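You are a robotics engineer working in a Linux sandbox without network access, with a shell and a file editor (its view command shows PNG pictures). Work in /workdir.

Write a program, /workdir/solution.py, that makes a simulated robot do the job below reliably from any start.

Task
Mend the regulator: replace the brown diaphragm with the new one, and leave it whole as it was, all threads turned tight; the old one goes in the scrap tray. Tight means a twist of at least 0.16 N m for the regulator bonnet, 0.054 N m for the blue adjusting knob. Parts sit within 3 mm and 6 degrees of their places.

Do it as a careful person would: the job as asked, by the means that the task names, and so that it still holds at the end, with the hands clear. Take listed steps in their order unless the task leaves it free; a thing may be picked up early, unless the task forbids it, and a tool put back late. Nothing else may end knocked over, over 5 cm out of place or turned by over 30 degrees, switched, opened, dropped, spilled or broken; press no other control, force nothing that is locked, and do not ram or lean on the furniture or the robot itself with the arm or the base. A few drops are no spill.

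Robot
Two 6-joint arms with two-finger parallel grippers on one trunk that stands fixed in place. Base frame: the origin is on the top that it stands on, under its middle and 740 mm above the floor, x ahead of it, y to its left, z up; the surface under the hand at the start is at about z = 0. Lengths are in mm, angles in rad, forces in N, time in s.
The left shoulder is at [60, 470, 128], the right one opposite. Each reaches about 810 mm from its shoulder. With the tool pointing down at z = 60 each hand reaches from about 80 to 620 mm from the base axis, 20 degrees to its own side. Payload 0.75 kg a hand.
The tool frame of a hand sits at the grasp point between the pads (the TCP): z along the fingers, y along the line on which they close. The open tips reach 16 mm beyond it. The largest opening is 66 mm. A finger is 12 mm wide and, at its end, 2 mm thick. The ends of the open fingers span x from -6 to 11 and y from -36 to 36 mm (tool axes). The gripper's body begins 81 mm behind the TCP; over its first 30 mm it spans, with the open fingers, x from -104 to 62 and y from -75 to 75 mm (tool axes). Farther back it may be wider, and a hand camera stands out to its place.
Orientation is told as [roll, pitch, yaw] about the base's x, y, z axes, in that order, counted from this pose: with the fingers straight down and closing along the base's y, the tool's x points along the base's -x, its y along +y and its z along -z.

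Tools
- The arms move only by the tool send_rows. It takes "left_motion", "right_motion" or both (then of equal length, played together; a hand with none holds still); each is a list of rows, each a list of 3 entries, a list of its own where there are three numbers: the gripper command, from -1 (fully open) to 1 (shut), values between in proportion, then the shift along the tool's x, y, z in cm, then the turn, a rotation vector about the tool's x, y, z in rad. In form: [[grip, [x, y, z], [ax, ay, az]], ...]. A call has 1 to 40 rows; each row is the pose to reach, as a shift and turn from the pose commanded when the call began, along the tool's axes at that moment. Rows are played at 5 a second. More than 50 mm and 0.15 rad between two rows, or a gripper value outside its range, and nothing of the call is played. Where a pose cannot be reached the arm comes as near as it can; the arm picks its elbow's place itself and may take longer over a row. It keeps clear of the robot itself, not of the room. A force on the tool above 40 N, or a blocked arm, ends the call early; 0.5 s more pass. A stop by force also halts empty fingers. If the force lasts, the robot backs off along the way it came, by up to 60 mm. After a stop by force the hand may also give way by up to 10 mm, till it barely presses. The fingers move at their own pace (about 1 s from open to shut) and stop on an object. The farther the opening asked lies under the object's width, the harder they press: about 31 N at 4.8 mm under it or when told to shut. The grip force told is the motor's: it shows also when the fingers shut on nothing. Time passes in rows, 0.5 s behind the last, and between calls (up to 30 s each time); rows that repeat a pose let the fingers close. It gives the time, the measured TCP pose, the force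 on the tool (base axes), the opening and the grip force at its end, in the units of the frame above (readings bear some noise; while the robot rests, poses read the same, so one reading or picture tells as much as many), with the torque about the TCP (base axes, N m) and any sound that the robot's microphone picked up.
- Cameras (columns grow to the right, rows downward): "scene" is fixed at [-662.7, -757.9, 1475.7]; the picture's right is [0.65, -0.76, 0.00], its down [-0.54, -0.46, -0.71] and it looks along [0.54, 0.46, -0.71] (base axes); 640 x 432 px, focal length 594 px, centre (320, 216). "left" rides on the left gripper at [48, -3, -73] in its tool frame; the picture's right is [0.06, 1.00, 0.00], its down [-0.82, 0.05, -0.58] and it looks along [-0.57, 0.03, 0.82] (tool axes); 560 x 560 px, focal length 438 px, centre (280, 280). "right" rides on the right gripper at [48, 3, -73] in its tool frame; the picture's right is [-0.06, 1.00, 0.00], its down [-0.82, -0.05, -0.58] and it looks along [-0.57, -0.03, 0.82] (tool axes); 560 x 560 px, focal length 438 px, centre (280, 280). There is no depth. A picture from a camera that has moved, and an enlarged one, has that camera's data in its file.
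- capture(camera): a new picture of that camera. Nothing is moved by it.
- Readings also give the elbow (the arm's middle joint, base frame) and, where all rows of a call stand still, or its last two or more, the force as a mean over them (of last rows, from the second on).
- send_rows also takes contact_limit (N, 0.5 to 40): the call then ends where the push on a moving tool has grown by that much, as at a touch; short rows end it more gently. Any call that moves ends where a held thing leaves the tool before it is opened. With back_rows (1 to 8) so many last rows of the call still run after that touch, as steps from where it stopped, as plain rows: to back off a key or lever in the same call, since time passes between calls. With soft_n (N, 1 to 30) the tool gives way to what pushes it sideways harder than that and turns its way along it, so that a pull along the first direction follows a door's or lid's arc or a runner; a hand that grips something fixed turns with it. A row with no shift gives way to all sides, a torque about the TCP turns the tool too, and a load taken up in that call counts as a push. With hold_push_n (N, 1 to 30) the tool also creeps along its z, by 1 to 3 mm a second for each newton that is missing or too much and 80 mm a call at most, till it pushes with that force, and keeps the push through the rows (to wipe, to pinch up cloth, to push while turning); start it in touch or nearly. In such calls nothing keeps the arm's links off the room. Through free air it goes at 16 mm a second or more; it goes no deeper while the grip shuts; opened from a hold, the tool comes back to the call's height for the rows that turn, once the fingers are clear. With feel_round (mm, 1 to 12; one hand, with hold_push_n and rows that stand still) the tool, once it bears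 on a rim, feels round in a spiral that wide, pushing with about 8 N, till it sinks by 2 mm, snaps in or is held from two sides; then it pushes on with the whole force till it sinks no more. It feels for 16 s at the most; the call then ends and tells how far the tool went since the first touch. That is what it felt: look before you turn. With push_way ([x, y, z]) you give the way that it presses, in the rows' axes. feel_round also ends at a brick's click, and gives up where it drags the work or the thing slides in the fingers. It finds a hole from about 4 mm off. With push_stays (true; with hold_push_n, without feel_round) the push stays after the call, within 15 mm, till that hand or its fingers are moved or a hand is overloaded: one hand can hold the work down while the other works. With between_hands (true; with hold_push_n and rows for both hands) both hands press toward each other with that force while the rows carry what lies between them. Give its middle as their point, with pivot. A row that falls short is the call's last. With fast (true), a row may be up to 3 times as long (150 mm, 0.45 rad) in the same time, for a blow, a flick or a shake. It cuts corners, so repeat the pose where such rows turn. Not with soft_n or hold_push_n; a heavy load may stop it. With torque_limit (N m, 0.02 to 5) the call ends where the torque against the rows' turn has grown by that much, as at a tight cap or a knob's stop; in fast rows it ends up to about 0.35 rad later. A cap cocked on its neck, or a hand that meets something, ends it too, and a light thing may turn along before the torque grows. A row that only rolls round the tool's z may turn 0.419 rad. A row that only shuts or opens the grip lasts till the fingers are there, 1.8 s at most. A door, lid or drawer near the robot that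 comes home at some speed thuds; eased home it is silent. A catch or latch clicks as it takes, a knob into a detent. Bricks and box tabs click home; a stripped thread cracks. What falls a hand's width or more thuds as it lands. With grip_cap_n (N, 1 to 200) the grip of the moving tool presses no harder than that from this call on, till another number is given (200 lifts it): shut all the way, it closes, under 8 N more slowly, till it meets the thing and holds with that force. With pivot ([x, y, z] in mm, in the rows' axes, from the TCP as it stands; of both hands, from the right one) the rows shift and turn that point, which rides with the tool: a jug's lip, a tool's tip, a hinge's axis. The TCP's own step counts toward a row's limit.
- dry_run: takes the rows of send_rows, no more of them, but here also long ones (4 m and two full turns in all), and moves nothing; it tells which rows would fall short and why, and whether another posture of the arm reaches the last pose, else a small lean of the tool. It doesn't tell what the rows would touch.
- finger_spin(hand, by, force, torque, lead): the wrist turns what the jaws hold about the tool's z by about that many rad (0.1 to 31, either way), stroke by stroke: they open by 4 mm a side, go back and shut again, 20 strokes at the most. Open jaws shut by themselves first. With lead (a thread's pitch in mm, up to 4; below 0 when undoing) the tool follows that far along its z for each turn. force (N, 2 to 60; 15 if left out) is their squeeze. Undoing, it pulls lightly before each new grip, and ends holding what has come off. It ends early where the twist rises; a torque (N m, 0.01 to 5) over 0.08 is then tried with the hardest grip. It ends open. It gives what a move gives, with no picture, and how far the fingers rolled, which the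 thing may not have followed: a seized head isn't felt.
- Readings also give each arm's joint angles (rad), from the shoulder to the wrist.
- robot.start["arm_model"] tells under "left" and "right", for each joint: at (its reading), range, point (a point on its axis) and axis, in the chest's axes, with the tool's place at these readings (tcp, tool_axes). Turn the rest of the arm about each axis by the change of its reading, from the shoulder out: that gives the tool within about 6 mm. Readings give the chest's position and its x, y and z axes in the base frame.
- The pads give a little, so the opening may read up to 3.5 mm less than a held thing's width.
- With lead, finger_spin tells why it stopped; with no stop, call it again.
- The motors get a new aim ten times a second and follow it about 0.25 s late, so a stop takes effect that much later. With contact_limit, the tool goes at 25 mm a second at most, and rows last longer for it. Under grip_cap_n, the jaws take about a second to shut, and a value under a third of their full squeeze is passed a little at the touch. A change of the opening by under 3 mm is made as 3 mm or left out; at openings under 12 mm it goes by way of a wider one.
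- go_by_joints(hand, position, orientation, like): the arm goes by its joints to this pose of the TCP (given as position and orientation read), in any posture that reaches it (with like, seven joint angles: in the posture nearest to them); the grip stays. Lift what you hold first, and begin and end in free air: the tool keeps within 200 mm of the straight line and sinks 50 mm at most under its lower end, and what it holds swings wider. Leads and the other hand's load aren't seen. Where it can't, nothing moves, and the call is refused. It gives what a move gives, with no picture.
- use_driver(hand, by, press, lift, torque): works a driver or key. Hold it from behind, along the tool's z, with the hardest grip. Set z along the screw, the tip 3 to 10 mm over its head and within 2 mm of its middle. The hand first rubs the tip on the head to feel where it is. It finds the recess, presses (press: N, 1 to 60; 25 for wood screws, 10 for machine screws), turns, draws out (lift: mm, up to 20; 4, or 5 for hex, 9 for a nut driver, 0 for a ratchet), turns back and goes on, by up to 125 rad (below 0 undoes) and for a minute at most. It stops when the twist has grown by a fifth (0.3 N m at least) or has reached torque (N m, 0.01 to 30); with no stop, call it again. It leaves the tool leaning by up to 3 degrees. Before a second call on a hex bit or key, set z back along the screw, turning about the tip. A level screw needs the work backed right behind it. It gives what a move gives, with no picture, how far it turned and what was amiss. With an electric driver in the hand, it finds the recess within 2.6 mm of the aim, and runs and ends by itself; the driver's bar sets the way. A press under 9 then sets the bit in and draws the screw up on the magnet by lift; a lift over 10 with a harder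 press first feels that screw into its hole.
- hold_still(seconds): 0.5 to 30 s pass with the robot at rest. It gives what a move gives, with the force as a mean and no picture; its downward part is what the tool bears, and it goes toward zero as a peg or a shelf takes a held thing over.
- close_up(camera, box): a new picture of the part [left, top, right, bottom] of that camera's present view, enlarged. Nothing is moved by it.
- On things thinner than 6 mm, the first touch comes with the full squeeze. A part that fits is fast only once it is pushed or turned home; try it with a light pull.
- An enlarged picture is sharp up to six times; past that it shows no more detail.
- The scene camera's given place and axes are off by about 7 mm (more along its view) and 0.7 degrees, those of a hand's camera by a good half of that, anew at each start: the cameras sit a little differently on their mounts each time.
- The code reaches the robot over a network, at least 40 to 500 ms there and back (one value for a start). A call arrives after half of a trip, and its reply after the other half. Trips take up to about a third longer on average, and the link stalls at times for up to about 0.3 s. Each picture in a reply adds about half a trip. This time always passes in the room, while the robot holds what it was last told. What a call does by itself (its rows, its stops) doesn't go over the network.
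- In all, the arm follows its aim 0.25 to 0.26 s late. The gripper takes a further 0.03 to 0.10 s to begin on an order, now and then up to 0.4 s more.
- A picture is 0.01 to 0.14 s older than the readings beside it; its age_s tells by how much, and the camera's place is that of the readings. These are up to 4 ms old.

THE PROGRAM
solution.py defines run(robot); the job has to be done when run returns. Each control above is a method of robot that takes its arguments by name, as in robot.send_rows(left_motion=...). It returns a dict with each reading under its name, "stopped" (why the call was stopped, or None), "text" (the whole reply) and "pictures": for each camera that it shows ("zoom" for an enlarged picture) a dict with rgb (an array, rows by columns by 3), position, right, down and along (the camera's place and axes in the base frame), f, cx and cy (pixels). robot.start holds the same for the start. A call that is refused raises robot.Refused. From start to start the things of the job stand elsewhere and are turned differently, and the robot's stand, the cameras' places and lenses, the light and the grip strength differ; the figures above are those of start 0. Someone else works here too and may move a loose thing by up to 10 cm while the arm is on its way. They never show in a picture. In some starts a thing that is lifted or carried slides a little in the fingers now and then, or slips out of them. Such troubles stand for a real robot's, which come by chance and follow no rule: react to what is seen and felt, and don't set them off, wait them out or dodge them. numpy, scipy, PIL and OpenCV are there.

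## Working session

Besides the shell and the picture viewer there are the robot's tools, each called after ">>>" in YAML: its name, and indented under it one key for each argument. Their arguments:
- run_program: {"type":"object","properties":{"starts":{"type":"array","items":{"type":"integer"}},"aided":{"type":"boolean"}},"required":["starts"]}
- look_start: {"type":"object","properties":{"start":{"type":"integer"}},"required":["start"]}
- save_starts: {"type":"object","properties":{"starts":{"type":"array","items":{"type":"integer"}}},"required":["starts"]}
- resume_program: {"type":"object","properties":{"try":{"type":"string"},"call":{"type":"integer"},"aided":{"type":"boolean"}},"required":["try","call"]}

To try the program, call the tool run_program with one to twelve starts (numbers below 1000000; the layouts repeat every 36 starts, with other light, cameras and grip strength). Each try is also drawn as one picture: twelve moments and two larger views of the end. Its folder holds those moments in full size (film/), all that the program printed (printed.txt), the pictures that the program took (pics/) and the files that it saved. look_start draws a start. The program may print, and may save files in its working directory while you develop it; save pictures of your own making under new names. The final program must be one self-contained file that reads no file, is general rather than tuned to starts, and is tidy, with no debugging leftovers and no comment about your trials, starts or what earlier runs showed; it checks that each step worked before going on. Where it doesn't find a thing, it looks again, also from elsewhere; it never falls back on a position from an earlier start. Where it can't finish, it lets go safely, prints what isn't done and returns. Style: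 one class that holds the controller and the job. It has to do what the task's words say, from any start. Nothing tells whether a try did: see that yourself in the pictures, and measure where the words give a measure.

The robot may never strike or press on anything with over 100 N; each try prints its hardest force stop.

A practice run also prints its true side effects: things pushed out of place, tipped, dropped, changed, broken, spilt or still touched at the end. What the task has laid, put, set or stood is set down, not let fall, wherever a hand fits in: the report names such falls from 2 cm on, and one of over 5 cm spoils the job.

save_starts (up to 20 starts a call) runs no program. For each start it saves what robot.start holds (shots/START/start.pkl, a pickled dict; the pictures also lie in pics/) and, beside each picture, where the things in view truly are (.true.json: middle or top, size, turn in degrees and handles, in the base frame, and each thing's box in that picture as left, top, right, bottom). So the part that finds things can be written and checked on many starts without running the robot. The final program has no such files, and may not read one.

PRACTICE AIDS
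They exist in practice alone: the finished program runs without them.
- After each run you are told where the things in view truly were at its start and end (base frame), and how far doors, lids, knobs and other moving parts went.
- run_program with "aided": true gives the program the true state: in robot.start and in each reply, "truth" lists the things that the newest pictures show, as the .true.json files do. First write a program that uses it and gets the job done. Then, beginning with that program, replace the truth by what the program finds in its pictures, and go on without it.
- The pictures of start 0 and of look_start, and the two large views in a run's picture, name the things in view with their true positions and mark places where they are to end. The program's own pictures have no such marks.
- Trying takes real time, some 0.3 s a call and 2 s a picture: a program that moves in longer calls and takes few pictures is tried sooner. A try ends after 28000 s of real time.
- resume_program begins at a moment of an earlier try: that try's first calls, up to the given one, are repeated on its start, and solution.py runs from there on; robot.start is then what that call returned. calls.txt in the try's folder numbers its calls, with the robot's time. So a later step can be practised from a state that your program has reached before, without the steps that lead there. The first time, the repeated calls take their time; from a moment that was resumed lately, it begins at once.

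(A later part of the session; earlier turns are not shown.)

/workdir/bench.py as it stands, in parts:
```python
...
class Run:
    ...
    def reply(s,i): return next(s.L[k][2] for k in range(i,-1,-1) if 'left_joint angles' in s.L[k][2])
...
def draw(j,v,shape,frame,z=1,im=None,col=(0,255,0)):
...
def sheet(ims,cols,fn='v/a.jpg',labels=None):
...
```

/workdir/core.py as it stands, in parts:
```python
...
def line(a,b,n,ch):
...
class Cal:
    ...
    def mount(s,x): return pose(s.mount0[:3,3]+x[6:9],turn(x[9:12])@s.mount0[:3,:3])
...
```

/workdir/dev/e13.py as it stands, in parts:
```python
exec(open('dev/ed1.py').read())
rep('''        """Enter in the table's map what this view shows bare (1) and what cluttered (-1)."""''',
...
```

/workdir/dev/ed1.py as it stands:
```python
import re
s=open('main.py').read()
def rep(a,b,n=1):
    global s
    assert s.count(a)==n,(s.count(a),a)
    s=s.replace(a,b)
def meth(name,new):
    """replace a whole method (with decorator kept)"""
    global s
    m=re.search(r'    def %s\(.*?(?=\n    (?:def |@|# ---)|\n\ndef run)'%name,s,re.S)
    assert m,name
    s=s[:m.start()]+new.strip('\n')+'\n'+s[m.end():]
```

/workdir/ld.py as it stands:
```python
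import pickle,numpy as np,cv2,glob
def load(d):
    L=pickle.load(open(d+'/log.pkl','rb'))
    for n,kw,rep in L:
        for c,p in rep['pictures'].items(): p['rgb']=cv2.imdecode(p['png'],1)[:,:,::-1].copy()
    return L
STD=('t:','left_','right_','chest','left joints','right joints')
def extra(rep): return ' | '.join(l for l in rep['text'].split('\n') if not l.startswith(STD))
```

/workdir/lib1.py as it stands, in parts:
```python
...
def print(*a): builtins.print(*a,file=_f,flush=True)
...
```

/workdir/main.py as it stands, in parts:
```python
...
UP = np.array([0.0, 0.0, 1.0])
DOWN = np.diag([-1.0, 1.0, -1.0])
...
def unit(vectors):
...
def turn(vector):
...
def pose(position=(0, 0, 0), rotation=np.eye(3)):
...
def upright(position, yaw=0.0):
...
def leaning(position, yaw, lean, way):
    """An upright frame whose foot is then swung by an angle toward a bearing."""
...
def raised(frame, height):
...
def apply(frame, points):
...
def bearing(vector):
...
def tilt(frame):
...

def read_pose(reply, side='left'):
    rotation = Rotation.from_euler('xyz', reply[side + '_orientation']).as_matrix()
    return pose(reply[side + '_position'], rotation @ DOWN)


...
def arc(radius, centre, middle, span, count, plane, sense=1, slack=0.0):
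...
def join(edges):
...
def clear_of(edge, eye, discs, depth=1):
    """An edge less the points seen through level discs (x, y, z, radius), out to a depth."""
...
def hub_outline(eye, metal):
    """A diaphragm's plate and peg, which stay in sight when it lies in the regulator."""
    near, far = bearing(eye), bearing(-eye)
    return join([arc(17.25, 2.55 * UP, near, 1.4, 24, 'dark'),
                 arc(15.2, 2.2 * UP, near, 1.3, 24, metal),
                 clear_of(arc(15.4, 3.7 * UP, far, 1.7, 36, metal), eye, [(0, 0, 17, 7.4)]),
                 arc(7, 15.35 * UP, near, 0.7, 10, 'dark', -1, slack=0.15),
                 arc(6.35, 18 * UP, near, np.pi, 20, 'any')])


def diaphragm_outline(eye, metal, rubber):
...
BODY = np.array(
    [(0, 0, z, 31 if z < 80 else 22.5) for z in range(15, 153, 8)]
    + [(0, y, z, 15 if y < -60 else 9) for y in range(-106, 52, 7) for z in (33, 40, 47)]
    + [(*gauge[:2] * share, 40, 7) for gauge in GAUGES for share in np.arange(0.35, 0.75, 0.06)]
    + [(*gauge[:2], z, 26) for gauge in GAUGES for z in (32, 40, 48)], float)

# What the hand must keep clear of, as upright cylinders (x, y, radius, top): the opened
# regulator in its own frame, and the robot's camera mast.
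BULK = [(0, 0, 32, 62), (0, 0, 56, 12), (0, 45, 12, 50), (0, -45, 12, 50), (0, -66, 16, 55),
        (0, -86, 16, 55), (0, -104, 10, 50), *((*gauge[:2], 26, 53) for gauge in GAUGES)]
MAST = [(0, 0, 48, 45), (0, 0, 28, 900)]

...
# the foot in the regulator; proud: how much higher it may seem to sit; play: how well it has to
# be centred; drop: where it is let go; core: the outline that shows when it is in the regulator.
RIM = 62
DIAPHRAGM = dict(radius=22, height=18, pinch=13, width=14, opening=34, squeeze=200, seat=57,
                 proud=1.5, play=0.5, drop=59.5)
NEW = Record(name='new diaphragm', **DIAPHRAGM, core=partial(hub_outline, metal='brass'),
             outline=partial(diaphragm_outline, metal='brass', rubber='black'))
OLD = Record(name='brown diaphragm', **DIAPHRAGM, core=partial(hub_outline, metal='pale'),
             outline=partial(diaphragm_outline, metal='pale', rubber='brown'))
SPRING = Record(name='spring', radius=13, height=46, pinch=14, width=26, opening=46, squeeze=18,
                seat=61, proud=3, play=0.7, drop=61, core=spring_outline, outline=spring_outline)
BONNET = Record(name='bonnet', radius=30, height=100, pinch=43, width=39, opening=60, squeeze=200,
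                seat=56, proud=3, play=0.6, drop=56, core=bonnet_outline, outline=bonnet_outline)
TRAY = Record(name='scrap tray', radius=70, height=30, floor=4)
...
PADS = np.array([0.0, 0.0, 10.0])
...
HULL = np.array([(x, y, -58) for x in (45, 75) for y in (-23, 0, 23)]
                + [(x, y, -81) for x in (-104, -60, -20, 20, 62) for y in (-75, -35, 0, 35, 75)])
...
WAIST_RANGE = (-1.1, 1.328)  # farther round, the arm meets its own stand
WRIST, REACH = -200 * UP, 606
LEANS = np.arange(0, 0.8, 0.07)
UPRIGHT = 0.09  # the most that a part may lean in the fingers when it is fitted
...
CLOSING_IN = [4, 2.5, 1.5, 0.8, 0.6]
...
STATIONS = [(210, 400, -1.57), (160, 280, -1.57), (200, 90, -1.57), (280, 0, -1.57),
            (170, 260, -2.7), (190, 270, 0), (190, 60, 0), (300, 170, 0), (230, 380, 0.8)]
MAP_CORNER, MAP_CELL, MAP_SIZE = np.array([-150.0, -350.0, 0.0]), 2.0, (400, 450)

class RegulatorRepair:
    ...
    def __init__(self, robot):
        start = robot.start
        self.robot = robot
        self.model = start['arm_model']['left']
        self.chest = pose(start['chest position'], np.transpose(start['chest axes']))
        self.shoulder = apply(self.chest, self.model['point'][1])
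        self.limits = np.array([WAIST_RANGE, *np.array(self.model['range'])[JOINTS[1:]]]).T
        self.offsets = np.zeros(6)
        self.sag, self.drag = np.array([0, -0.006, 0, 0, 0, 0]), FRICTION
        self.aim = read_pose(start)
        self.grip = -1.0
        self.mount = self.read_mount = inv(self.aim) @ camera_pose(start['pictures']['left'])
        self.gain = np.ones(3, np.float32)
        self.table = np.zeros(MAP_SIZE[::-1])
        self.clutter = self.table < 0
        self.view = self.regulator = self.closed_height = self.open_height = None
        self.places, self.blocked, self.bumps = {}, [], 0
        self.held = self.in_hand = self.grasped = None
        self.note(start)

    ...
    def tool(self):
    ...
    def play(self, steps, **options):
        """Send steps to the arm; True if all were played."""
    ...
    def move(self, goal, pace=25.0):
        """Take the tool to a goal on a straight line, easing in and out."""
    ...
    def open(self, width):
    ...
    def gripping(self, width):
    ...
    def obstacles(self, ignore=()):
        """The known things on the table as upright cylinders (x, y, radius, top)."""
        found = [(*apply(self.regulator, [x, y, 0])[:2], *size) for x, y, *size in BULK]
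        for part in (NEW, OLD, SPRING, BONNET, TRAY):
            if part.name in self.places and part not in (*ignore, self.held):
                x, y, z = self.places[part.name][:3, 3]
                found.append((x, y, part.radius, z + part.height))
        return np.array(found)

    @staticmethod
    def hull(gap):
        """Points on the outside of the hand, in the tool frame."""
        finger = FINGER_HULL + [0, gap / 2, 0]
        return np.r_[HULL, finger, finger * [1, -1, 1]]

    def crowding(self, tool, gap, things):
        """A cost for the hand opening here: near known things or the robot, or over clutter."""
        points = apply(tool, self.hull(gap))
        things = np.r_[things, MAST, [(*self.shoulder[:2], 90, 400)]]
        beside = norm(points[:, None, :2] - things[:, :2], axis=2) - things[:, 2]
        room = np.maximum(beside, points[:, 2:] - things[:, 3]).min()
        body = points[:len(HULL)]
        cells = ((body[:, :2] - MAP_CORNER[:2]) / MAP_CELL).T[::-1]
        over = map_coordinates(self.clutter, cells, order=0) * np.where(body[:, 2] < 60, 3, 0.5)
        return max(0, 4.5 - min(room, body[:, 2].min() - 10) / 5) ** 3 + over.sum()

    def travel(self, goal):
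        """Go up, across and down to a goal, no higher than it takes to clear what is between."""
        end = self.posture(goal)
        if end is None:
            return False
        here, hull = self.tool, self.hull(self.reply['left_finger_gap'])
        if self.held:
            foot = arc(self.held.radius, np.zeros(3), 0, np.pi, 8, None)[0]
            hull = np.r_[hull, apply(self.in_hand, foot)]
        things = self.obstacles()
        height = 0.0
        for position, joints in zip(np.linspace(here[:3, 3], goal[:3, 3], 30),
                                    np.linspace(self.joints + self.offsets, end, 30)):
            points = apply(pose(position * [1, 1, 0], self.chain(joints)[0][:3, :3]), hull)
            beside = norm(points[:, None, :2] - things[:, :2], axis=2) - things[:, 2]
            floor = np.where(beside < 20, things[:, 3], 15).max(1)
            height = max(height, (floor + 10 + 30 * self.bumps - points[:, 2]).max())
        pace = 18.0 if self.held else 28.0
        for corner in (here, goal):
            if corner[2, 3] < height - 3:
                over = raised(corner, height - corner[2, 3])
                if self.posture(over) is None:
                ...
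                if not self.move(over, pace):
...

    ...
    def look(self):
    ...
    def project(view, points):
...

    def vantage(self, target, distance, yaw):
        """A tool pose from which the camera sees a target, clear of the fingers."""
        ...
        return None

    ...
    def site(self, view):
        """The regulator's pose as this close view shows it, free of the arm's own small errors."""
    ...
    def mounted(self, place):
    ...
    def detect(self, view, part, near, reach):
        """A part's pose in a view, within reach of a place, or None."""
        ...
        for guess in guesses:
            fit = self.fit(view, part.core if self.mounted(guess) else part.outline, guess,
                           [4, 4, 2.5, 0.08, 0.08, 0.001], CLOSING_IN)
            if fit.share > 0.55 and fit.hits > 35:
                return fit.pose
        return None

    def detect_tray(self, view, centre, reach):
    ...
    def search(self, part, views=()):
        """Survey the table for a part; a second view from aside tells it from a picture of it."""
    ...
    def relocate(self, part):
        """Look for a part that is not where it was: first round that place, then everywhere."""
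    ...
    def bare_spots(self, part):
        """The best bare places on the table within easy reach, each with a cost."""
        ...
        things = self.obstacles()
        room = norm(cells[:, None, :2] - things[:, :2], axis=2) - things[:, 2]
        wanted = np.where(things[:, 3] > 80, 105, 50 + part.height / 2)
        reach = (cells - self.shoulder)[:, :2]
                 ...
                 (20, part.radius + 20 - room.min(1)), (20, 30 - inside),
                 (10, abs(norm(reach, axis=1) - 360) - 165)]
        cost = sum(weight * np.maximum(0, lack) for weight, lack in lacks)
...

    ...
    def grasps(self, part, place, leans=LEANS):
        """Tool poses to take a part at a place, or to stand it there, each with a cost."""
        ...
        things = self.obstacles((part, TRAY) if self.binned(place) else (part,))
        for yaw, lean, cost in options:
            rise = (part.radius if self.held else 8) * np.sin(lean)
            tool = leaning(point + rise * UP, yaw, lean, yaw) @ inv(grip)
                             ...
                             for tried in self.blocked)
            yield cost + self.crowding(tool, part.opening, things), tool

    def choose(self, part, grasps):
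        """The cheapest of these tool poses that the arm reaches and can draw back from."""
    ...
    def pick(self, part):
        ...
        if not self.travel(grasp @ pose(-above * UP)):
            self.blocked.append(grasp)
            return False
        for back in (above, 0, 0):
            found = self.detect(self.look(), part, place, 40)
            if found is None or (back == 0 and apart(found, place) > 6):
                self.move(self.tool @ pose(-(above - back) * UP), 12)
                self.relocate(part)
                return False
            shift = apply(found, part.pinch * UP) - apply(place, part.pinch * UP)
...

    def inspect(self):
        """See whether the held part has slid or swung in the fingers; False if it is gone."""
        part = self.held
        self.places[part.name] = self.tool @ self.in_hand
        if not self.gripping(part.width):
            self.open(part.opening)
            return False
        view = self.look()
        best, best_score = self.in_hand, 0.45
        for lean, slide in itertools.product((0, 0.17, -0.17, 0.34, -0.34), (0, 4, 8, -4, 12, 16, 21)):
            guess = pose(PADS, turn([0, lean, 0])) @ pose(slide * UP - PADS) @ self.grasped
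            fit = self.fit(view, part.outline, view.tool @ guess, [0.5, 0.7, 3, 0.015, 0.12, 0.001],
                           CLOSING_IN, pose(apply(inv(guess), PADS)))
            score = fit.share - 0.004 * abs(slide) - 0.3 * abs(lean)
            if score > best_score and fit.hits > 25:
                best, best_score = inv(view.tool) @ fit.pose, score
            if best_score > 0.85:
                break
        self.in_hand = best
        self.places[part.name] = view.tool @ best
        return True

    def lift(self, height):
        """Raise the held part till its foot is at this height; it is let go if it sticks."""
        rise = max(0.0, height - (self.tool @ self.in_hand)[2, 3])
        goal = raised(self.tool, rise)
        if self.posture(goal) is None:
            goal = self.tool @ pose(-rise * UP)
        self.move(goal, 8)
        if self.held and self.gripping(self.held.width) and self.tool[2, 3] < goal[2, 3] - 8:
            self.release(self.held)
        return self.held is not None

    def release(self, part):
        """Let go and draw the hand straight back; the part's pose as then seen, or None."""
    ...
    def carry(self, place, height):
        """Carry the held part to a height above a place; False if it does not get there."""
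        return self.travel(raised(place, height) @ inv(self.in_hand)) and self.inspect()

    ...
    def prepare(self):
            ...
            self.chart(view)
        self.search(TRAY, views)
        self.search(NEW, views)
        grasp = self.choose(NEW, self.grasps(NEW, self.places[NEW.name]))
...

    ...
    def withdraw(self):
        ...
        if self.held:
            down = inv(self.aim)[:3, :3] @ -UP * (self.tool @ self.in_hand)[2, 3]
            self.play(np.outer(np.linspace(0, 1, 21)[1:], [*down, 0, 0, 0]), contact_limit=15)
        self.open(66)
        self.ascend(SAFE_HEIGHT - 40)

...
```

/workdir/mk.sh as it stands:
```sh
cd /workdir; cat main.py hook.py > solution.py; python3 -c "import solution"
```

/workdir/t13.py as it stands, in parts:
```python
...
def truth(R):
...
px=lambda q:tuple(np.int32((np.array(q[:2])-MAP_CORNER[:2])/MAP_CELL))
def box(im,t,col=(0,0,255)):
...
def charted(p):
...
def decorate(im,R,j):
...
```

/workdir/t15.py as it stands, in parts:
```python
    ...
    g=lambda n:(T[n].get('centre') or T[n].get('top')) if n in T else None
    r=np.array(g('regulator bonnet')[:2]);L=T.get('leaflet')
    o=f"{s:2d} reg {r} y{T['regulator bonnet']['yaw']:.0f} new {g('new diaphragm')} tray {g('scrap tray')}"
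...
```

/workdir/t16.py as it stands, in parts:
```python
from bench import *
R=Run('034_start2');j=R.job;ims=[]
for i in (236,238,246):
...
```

```bash
cd /workdir && cp main.py old/main_034.py && cat > dev/e35.py <<'E'
exec(open('dev/ed1.py').read())
rep('''def read_pose(reply''','''def beside(points, cylinders):
    """Level distance from each point to each upright cylinder (x, y, radius, top)."""
    return norm(points[..., None, :2] - cylinders[:, :2], axis=-1) - cylinders[:, 2]


def clearance(points, cylinders):
    return np.maximum(beside(points, cylinders), points[:, 2:] - cylinders[:, 3]).min()


def read_pose(reply''')
rep('''    near, far = bearing(eye), bearing(-eye)
    return join([arc(17.25, 2.55 * UP, near, 1.4, 24, 'dark'),
                 arc(15.2, 2.2 * UP, near, 1.3, 24, metal),
                 clear_of(arc(15.4, 3.7 * UP, far, 1.7, 36, metal), eye, [(0, 0, 17, 7.4)]),
                 arc(7, 15.35 * UP, near, 0.7, 10, 'dark', -1, slack=0.15),
                 arc(6.35, 18 * UP, near, np.pi, 20, 'any')])
''','''    near, far = bearing(eye), bearing(-eye)
    plate = [arc(15.2, 2.2 * UP, near, 1.3, 24, metal),
             clear_of(arc(15.4, 3.7 * UP, far, 1.7, 36, metal), eye, [(0, 0, 17, 7.4)])]
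    details = [arc(17.25, 2.55 * UP, near, 1.4, 24, 'dark'),
               arc(7, 15.35 * UP, near, 0.7, 10, 'dark', -1, slack=0.15),
               arc(6.35, 18 * UP, near, np.pi, 20, 'any')]
    return join(plate + details if norm(eye) < 200 else plate)
''')
rep('''# What the hand must keep clear of, as upright cylinders (x, y, radius, top): the opened
# regulator in its own frame, and the robot's camera mast.
''','''# What the arm must keep clear of, as upright cylinders (x, y, radius, top): the opened
# regulator in its own frame, the leaflet leaning back from its foot, and the camera mast.
''')
rep('''MAST = [''','''LEAFLET = [(x, y, 20, min(270, 1.9 * (x + 20)))
           for x in range(20, 171, 30) for y in range(-200, 201, 25)]
MAST = [''')
rep('''# be centred; drop: where it is let go; core: the outline that shows when it is in the regulator.
''','''# be centred; drop: where it is let go; sink: how far it may slide down between the fingers;
# core: the outline that shows when it is in the regulator.
''')
rep("proud=1.5, play=0.5, drop=59.5)","proud=1.5, play=0.5, drop=59.5, sink=3)")
rep("seat=61, proud=3, play=0.7, drop=61, core=spring_outline, outline=spring_outline)","seat=61, proud=3, play=0.7, drop=61, sink=8, core=spring_outline,\n                outline=spring_outline)")
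rep("seat=56, proud=3, play=0.6, drop=56, core=bonnet_outline, outline=bonnet_outline)","seat=56, proud=3, play=0.6, drop=56, sink=38, core=bonnet_outline,\n                outline=bonnet_outline)")
rep("WRIST, REACH = -200 * UP, 606","WRIST, REACH, LIMB_RADIUS = -200 * UP, 606, 50")
rep("self.view = self.regulator = self.closed_height = self.open_height = None","self.view = self.regulator = self.leaflet = self.closed_height = self.open_height = None")
rep('''        for part in (NEW, OLD, SPRING, BONNET, TRAY):
            if part.name in''','''        if self.leaflet is not None:
            found += [(*apply(self.leaflet, [x, y, 0])[:2], *size) for x, y, *size in LEAFLET]
        for part in (NEW, OLD, SPRING, BONNET, TRAY):
            if part.name in''')
meth('crowding','''
    def limbs(self, tool):
        """Points along the middle of the forearm and the wrist."""
        wrist = apply(tool, WRIST)
        span = wrist - self.shoulder
        bend = np.sqrt(max(0, REACH ** 2 - span @ span)) * unit(np.cross(np.cross(span, UP), span))
        return np.r_[np.linspace(self.shoulder + (span + bend) / 2, wrist, 8), apply(tool, [0.65 * WRIST])]

    def crowding(self, tool, gap, things):
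        """A cost for the hand opening here: near known things or the robot, or over clutter."""
        points = apply(tool, self.hull(gap))
        body = points[:len(HULL)]
        room = min(clearance(points, np.r_[things, MAST, [(*self.shoulder[:2], 90, 400)]]),
                   clearance(self.limbs(tool), things) - LIMB_RADIUS, body[:, 2].min() - 10)
        over = self.mapped(self.clutter, body) * np.where(body[:, 2] < 60, 3, 0.5)
        return max(0, 4.5 - room / 5) ** 3 + over.sum()
''')
rep('''            foot = arc(self.held.radius, np.zeros(3), 0, np.pi, 8, None)[0]
''','''            foot = arc(self.held.radius, -self.held.sink * UP, 0, np.pi, 8, None)[0]
''')
rep('''            beside = norm(points[:, None, :2] - things[:, :2], axis=2) - things[:, 2]
            floor = np.where(beside < 20, things[:, 3], 15).max(1)
''','''            floor = np.where(beside(points, things) < 20, things[:, 3], 15).max(1)
''')
rep('''    def vantage(self''','''    @staticmethod
    def mapped(chart, points):
        """A map's values at these points."""
        cells = (points[..., :2] - MAP_CORNER[:2]) / MAP_CELL
        return map_coordinates(chart, np.moveaxis(cells, -1, 0)[::-1], order=0)

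    def find_leaflet(self):
        """The leaflet's foot, if any: a long straight edge of clutter behind the regulator."""
        grid = np.moveaxis(np.mgrid[50:400:2.0, -500:501:10.0, 0:1], 0, -1)[:, :, 0]
        longest = 18
        for yaw in np.arange(-0.7, 0.7, 0.015):
            points = apply(self.regulator @ upright([0, 0, 0], yaw), grid)
            marks = np.sign(self.mapped(self.table, points))
            edge = 1.0 * ((marks[:-4] > 0) & (marks[4:] < 0)) - (marks[4:] > 0)
            length = cv2.boxFilter(edge, -1, (43, 1), normalize=False, borderType=cv2.BORDER_CONSTANT)
            if length.max() > longest:
                longest = length.max()
                foot = points[4:].reshape(-1, 3)[length.argmax()]
                self.leaflet = upright(foot, bearing(self.regulator[:3, 0]) + yaw)

    def vantage(self''')
rep('''            fit = self.fit(view, part.core if self.mounted(guess) else part.outline, guess,
                           [4, 4, 2.5, 0.08, 0.08, 0.001], CLOSING_IN)
            if fit.share > 0.55 and fit.hits > 35:
                return fit.pose
        return None
''','''            shape = part.core if self.mounted(guess) else self.unhidden(part.outline, guess)
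            fit = self.fit(view, shape, guess, [4, 4, 2.5, 0.08, 0.08, 0.001], CLOSING_IN)
            if fit.share > 0.55 and fit.hits > 35 and not self.mistaken(view, part, fit.pose):
                return fit.pose
        return None

    def unhidden(self, outline, place):
        """The outline of a thing at a place, less what the regulator hides of it."""
        body = np.c_[apply(inv(place) @ self.regulator, BODY[:, :3]), BODY[:, 3]]
        return lambda eye: clear_of(outline(eye), eye, body)

    def mistaken(self, view, part, place):
        """Whether the colour of the rubber shows a loose diaphragm to be the other one."""
        if part not in (NEW, OLD) or self.mounted(place):
            return False
        ring = self.project(view, apply(place, arc(19, UP, 0, np.pi, 24, None)[0]))
        brown = np.median(map_coordinates(view.planes['brown'], ring.T[::-1], order=1)) > 0.13
        return brown != (part is OLD)
''')
rep('''        room = norm(cells[:, None, :2] - things[:, :2], axis=2) - things[:, 2]
''','''        room = beside(cells, things)
        route = np.linspace(self.regulator[:3, 3], cells, 6)
        passage = beside(route, things[things[:, 3] > 160]).min((0, 2), initial=np.inf)
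''')
rep('''(10, abs(norm(reach, axis=1) - 360) - 165)]''','''(10, abs(norm(reach, axis=1) - 360) - 165), (10, 110 - passage)]''')
rep('''                self.move(self.tool @ pose(-(above - back) * UP), 12)
                self.relocate(part)
''','''                self.blocked.append(grasp)
                self.move(self.tool @ pose(-(above - back) * UP), 12)
                self.relocate(part)
''')
meth('inspect','''
    def inspect(self):
        """See whether the held part has slid or swung in the fingers; False if it is lost."""
        part = self.held
        self.places[part.name] = self.tool @ self.in_hand
        if not self.gripping(part.width):
            self.open(part.opening)
            return False
        view = self.look()
        slips = itertools.product(0.17 * np.arange(-4, 5), range(-8, part.height - part.pinch, 4))
        best, best_score = None, 0.42
        for doubt, lean, slide in sorted((0.2 * abs(lean) + 0.003 * abs(slide), lean, slide)
                                         for lean, slide in slips):
            if best_score > 0.85 - 2 * doubt and best is not None:
                break
            guess = pose(PADS, turn([0, lean, 0])) @ pose(slide * UP - PADS) @ self.grasped
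            fit = self.fit(view, part.outline, view.tool @ guess, [0.5, 0.7, 3, 0.015, 0.12, 0.001],
                           CLOSING_IN, pose(apply(inv(guess), PADS)))
            if fit.share - doubt > best_score and fit.hits > 25:
                best, best_score = fit.pose, fit.share - doubt
        if best is None:
            self.feel_down()
            return False
        self.in_hand, self.places[part.name] = inv(view.tool) @ best, best
        return True

    def feel_down(self):
        """Lower the held part by feel till it stands on something, and let go."""
        down = inv(self.aim)[:3, :3] @ -UP * (self.tool @ self.in_hand)[2, 3]
        self.play(np.outer(np.linspace(0, 1, 31)[1:], [*down, 0, 0, 0]), contact_limit=15)
        self.release(self.held)
''')
rep('''        return self.travel(raised(place, height) @ inv(self.in_hand)) and self.inspect()''','''        goal = raised(place, height + self.held.sink) @ inv(self.in_hand)
        return self.travel(goal) and self.inspect()''')
rep('''            down = inv(self.aim)[:3, :3] @ -UP * (self.tool @ self.in_hand)[2, 3]
            self.play(np.outer(np.linspace(0, 1, 21)[1:], [*down, 0, 0, 0]), contact_limit=15)
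        self.open(66)''','''            self.feel_down()
        self.open(66)''')
rep('''        self.search(TRAY, views)
''','''        self.find_leaflet()
        self.search(TRAY, views)
''')
open('main.py','w').write(s)
E
python3 dev/e35.py && cat > t14.py <<'E'
from t13 import *
import time
ims=[];lab=[]
for p in sys.argv[1:]:
    R,j=charted(p);t0=time.time();j.find_leaflet();t1=time.time()
    im=np.uint8(np.dstack([127+40*np.clip(j.table,-3,3)]*3))
    L=truth(R).get('leaflet')
    if j.leaflet is not None:
        box(im,dict(centre=apply(j.leaflet,[96,0,0]).tolist(),yaw=np.degrees(bearing(j.leaflet[:3,1])),size=[420,193]),(0,200,0))
    j.admits=lambda t:True
    g=j.choose(NEW,j.grasps(NEW,j.places[NEW.name]));o=[]
    for part,col in((NEW,(255,0,255)),)*int(tilt(g)>UPRIGHT)+((BONNET,(255,0,0)),(SPRING,(0,160,0))):
        j.held=part
        j.in_hand=inv(leaning([0,0,part.pinch],0,tilt(g)*(part is NEW),0)@inv(pose(PADS,DOWN)))
        G=[(c+m,t) for c,spot in j.bare_spots(part) for m,t in j.grasps(part,spot,leans=[0.])];tool=j.choose(part,G)
        s=j.places[part.name]=tool@j.in_hand;cv2.circle(im,px(s[:3,3]),part.radius//2,col,2)
        o.append('%s %s crowd %.1f cost %.0f'%(part.name[:3],s[:2,3].round(),j.crowding(tool,part.opening,j.obstacles()),next(c for c,t in G if t is tool)))
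        for q in np.r_[apply(tool,j.hull(part.opening)),j.limbs(tool)]: cv2.circle(im,px(q),2 if q[2]<60 else 1,col,-1)
    print(p,'%.1f %.1f'%(t1-t0,time.time()-t1),*o,sep=' | ')
    ims.append(decorate(im,R,j));lab.append(p)
sheet(ims,4 if len(ims)>3 else len(ims),labels=lab)
E
python3 t14.py 034_start10 034_start11 034_start12 034_start17 034_start2 034_start9 033_start4 033_start6
cat > t18.py <<'E'
from bench import *
import time
R=Run('034_start12');j=R.job
for i in (114,120,122,128):
    j.held=BONNET;j.in_hand=j.grasped=pose([.52,.63,50.64],DOWN);j.look=lambda:R.view(i);j.reply=R.reply(i);j.joints=R.view(i).joints;j.feel_down=lambda:print('lost')
    t=time.time();print(i,j.inspect(),j.in_hand[:3,3],np.degrees(tilt(j.in_hand)),j.places['bonnet'][:3,3],R.truth(i,'regulator bonnet'),time.time()-t)
R=Run('034_start2');j=R.job
for i in (236,242,246,261):
    print(i,j.detect(R.view(i),NEW,pose([124,198,0]),40 if i!=246 else 130))
E
python3 t18.py | cut -c1-260
```

```text
034_start10 | 0.0 0.5 | bon [190. 320.] crowd 2.5 cost 10 | spr [270. 430.] crowd 2.0 cost 16
034_start11 | 0.1 0.6 | new [250. 520.] crowd 0.7 cost 14 | bon [220. -30.] crowd 1.5 cost 36 | spr [260. 450.] crowd 42.9 cost 86
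034_start12 | 0.1 0.5 | bon [260. 510.] crowd 0.0 cost 10 | spr [310.  40.] crowd 0.5 cost 16
034_start17 | 0.1 0.6 | new [220. -30.] crowd 32.6 cost 62 | bon [280.  10.] crowd 1.0 cost 94 | spr [210. 190.] crowd 59.8 cost 110
034_start2 | 0.0 0.6 | new [180. 140.] crowd 44.9 cost 65 | bon [260. 170.] crowd 11.9 cost 64 | spr [370.  50.] crowd 7.6 cost 123
034_start9 | 0.1 0.6 | new [200. 280.] crowd 1.5 cost 9 | bon [260. 480.] crowd 3.0 cost 25 | spr [220. 360.] crowd 4.4 cost 34
033_start4 | 0.0 0.4 | bon [160. 200.] crowd 1.0 cost 9 | spr [290. 270.] crowd 2.0 cost 10
033_start6 | 0.0 0.4 | bon [260. 450.] crowd 0.5 cost 21 | spr [190. 110.] crowd 4.0 cost 21
114 True [ 2.24 -0.97 85.33] 0.9931879693954411 [201.17 327.35  78.74] {'name': 'regulator bonnet', 'centre': [200.0, 319.0, 110.0], 'size': [59.0, 59.0, 64.0], 'yaw': 88.0, 'tilt': 0, 'foot_top_z': [78.0, 142.0]} 0.35567212104797363
lost
120 False [ 0.52  0.63 50.64] 0.0 [277.3  510.45  36.07] {'name': 'regulator bonnet', 'centre': [255.0, 494.0, 42.0], 'size': [59.0, 59.0, 64.0], 'yaw': 48.0, 'tilt': 26, 'foot_top_z': [-5.0, 88.0]} 1.3319261074066162
122 True [48.6  -0.64 60.31] 42.38621243418821 [243.6  499.36  11.22] {'name': 'regulator bonnet', 'centre': [261.0, 493.0, 43.0], 'size': [59.0, 59.0, 64.0], 'yaw': 52.0, 'tilt': 34, 'foot_top_z': [-7.0, 92.0]} 1.0001325607299805
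lost
128 False [ 0.52  0.63 50.64] 0.0 [399.18 101.79  22.04] {'name': 'regulator bonnet', 'centre': [371.0, 114.0, 43.0], 'size': [59.0, 59.0, 64.0], 'yaw': -2.0, 'tilt': 43, 'foot_top_z': [-8.0, 95.0]} 1.3174371719360352
236 None
242 None
246 [[  1.    -0.    -0.06 123.21]
 [ -0.     1.    -0.05 199.56]
 [  0.06   0.05   1.    -0.44]
 [  0.     0.     0.     1.  ]]
261 None
```

View /workdir/v/a.jpg

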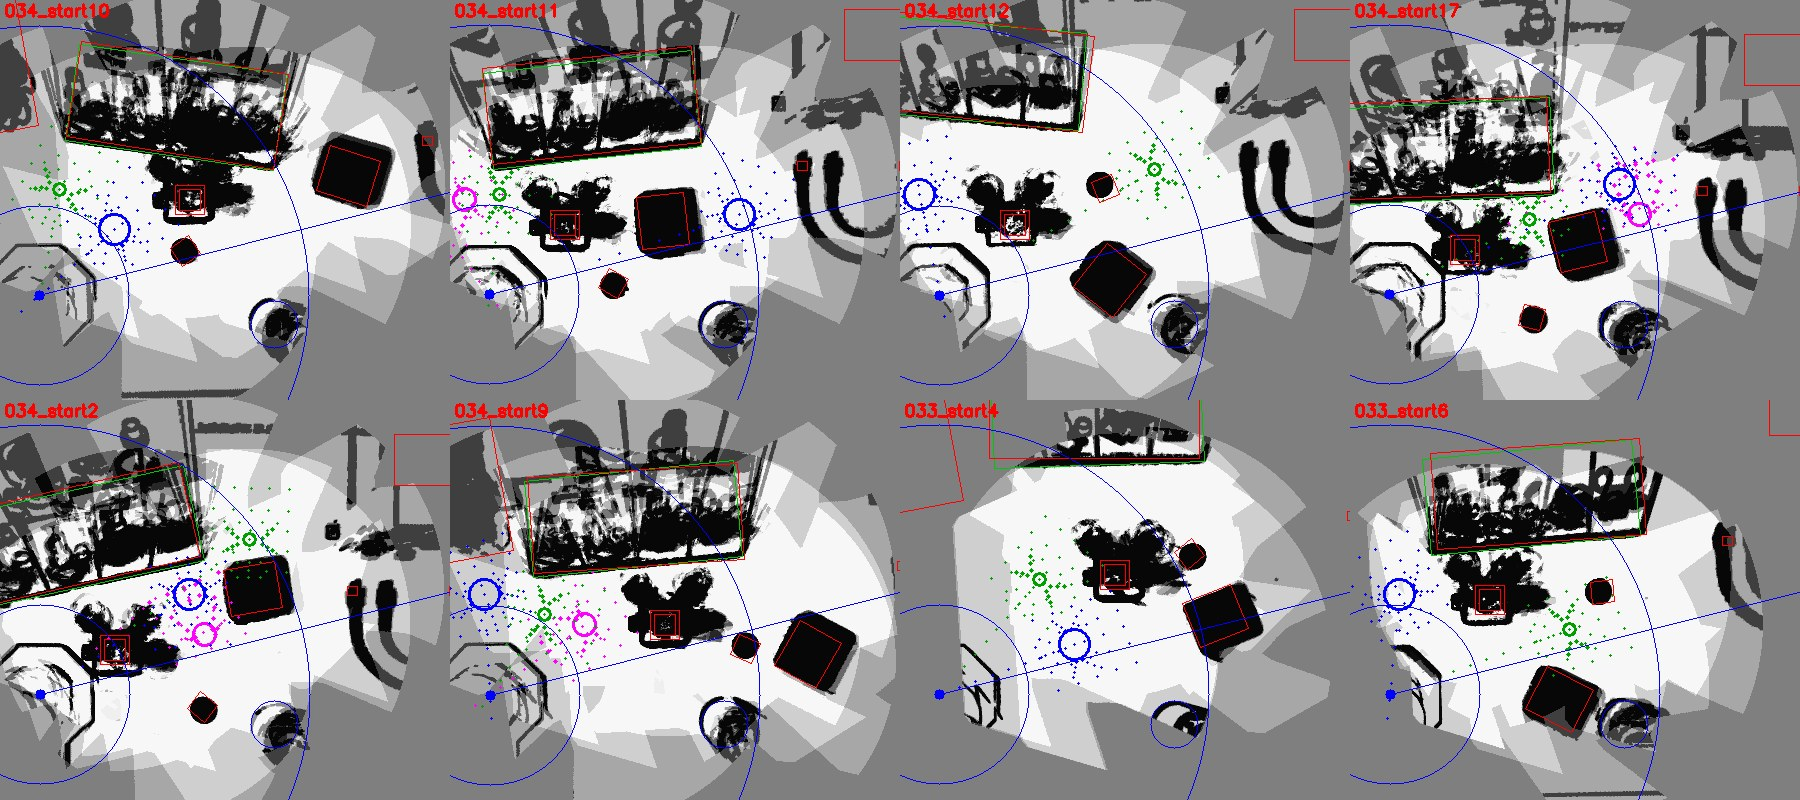

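```bash
cd /workdir && cat > t18.py <<'E'
from bench import *
R=Run('034_start2');j=R.job;ims=[]
for i in (236,242,261):
    v=R.view(i);g=pose([124,198,0]);sh=j.unhidden(NEW.outline,g)
    f=j.fit(v,sh,g,[4,4,2.5,.08,.08,.001],CLOSING_IN);print(i,f.pose[:3,3],f.share,f.hits,j.mistaken(v,NEW,f.pose))
    ring=j.project(v,apply(f.pose,arc(19,UP,0,np.pi,24,None)[0]));print(map_coordinates(v.planes['brown'],ring.T[::-1],order=1))
    ims.append(draw(j,v,sh,f.pose))
sheet(ims,3)
E
python3 t18.py
```

```text
236 [124. 198.   0.] 0.0 0 False
[ 0.05  0.05  0.04  0.06  0.04  0.06  0.08  0.05  0.05  0.04  0.06  0.04  0.05 -0.08 -0.01 -0.09 -0.36 -0.06 -0.1  -0.04  0.02  0.01  0.02  0.03]
242 [124. 198.   0.] 0.0 0 False
[ 0.02 -0.01 -0.06 -0.02  0.06  0.04  0.03  0.04  0.01  0.07  0.04  0.1   0.08  0.04 -0.12 -0.08  0.01  0.12  0.01 -0.04 -0.12 -0.14 -0.12  0.03]
261 [124. 198.   0.] 0.0 0 False
[ 0.07  0.08  0.01 -0.08 -0.06  0.02  0.03 -0.09 -0.13 -0.07 -0.04 -0.04 -0.23  0.04 -0.04  0.04  0.1   0.05  0.02  0.05  0.   -0.01  0.05  0.01]
```

View /workdir/v/a.jpg

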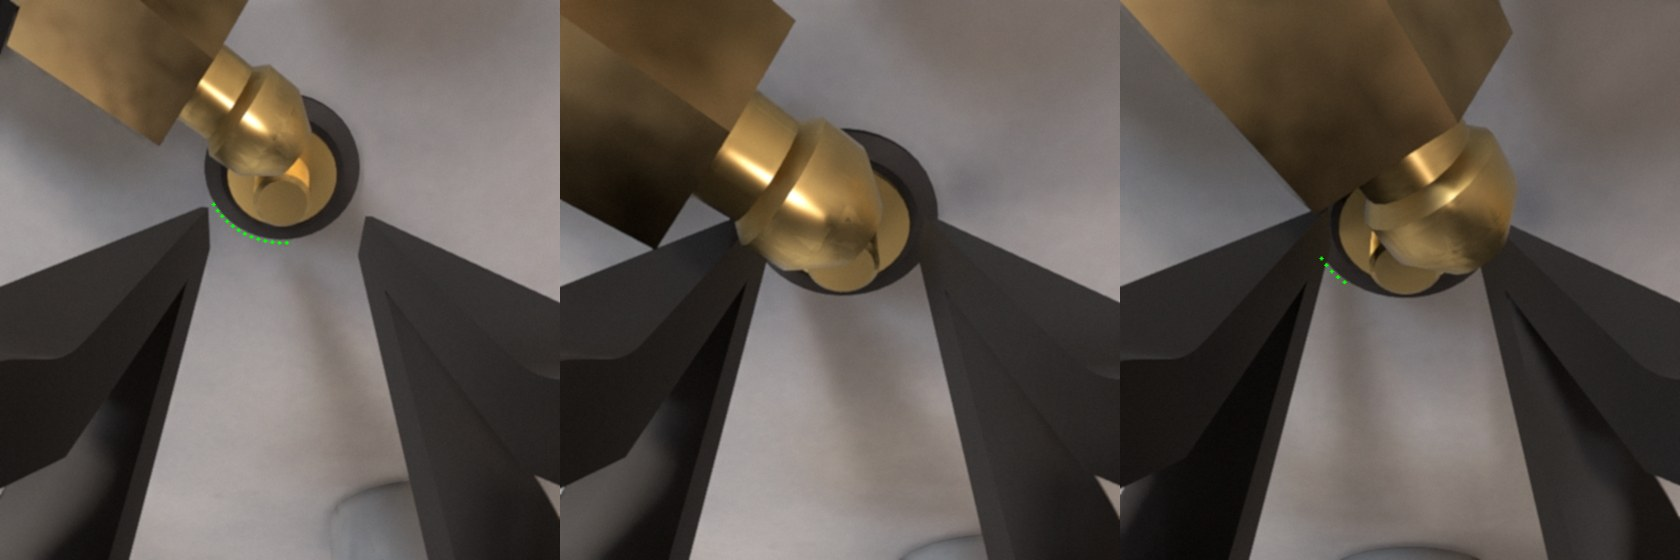

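```bash
cd /workdir && cat > t18.py <<'E'
from bench import *
ims=[]
for p,i in (('034_start2',236),('034_start2',246),('034_start12',65)):
    R=Run(p);j=R.job;v=R.view(i);S=j.site(v);z=1 if i!=246 else 3
    im=cv2.resize(v.rgb[:,:,::-1],None,fx=z,fy=z,interpolation=cv2.INTER_CUBIC).copy()
    for y in range(-120,61,10):
        a,b=[tuple(np.int32((j.project(v,apply(S,[x,y,40]))+.5)*z)) for x in(-15,15)]
        cv2.line(im,a,b,(0,255,0),1);cv2.putText(im,str(y),b,0,.4,(0,0,255),1)
    if z>1: im=cv2.getRectSubPix(im,(560,560),tuple(map(float,j.project(v,apply(S,[0,-40,40]))*z)))
    ims.append(im)
sheet(ims,3)
E
python3 t18.py
```

```text
(no output)
```

View /workdir/v/a.jpg

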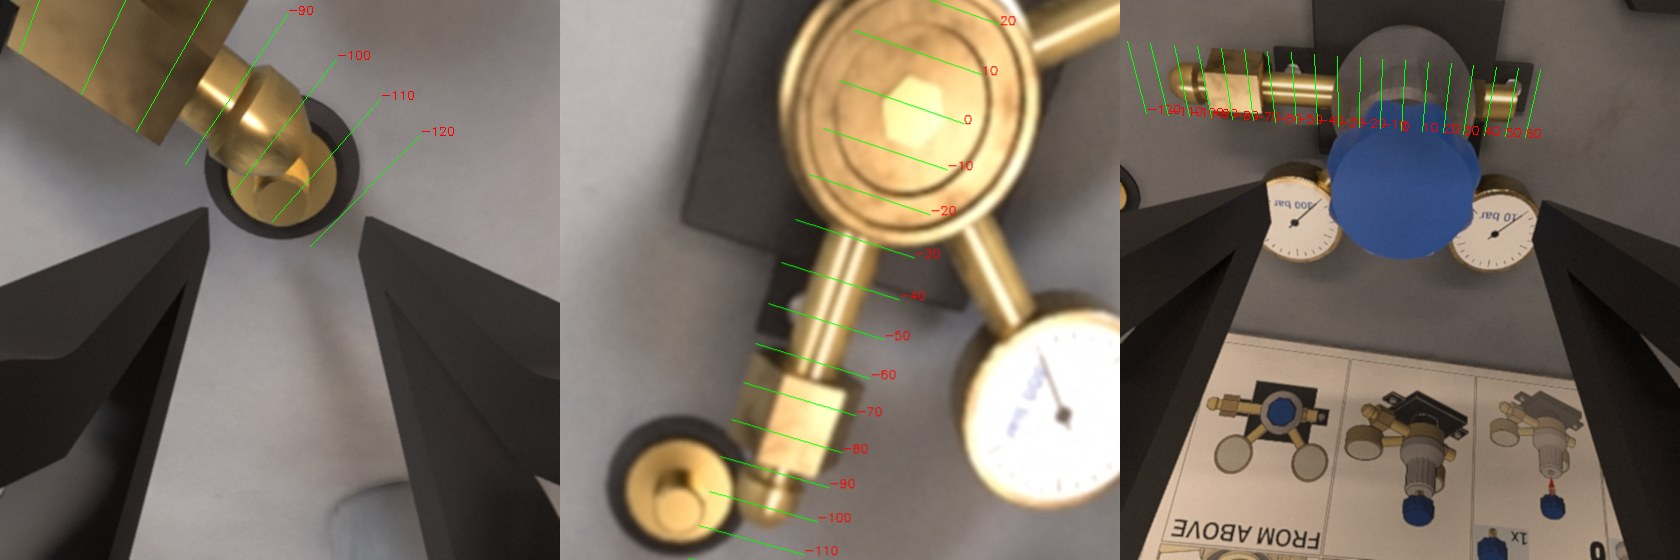

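```bash
cd /workdir && cat > dev/e36.py <<'E'
exec(open('dev/ed1.py').read())
rep("[(0, y, z, 15 if y < -60 else 9) for y in range(-106, 52, 7) for z in (33, 40, 47)]","[(0, y, z, 15 if -80 < y < -60 else 9) for y in range(-96, 52, 7) for z in (33, 40, 47)]")
rep("(0, -86, 16, 55), (0, -104, 10, 50)","(0, -78, 17, 55), (0, -97, 10, 50)")
rep('''            yield cost + self.crowding(tool, part.opening, things), tool
''','''            if not self.mounted(place):
                eye = apply(inv(place) @ tool, self.mount[:3, 3])
                cost += 20 * (1 - len(visible(eye)[0]) / len(part.outline(eye)[0]))
            yield cost + self.crowding(tool, part.opening, things), tool
''')
rep('''        for yaw, lean, cost in options:
''','''        visible = self.unhidden(part.outline, place)
        for yaw, lean, cost in options:
''')
rep("(400, 450)","(400, 560)")
rep("(230, 380, 0.8)]","(230, 380, 0.8),\n            (200, 600, 0.8)]")
rep("(10, abs(norm(reach, axis=1) - 360) - 165)","(10, abs(norm(reach, axis=1) - 375) - 180)")
open('main.py','w').write(s)
E
python3 dev/e36.py; cat > t18.py <<'E'
from bench import *
R=Run('034_start2');j=R.job;ims=[]
for i in (236,242,261):
    v=R.view(i);g=pose([124,198,0]);sh=j.unhidden(NEW.outline,g)
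    f=j.fit(v,sh,g,[4,4,2.5,.08,.08,.001],CLOSING_IN);print(i,f.pose[:3,3],f.share,f.hits,j.mistaken(v,NEW,f.pose))
E
python3 t18.py; python3 t14.py 034_start11 034_start17 034_start2 034_start9; sh mk.sh
```

```text
236 [124.43 198.63  -0.67] 0.9181818181818182 101 False
242 [124.37 198.29  -0.93] 0.9180327868852459 56 False
261 [124.82 198.61   0.44] 0.8787878787878788 29 False
034_start11 | 0.1 1.8 | new [300. -20.] crowd 1.0 cost 22 | bon [310. 590.] crowd 2.5 cost 37 | spr [220. -50.] crowd 2.5 cost 29
034_start17 | 0.1 1.8 | new [230. -50.] crowd 36.6 cost 59 | bon [280.  10.] crowd 2.0 cost 91 | spr [210. 190.] crowd 54.8 cost 104
034_start2 | 0.1 1.7 | new [180. 140.] crowd 44.9 cost 65 | bon [260. 170.] crowd 11.9 cost 64 | spr [380.  10.] crowd 5.5 cost 87
034_start9 | 0.1 1.7 | new [200. 280.] crowd 1.5 cost 9 | bon [260. 480.] crowd 3.5 cost 25 | spr [260. -40.] crowd 7.5 cost 24
```

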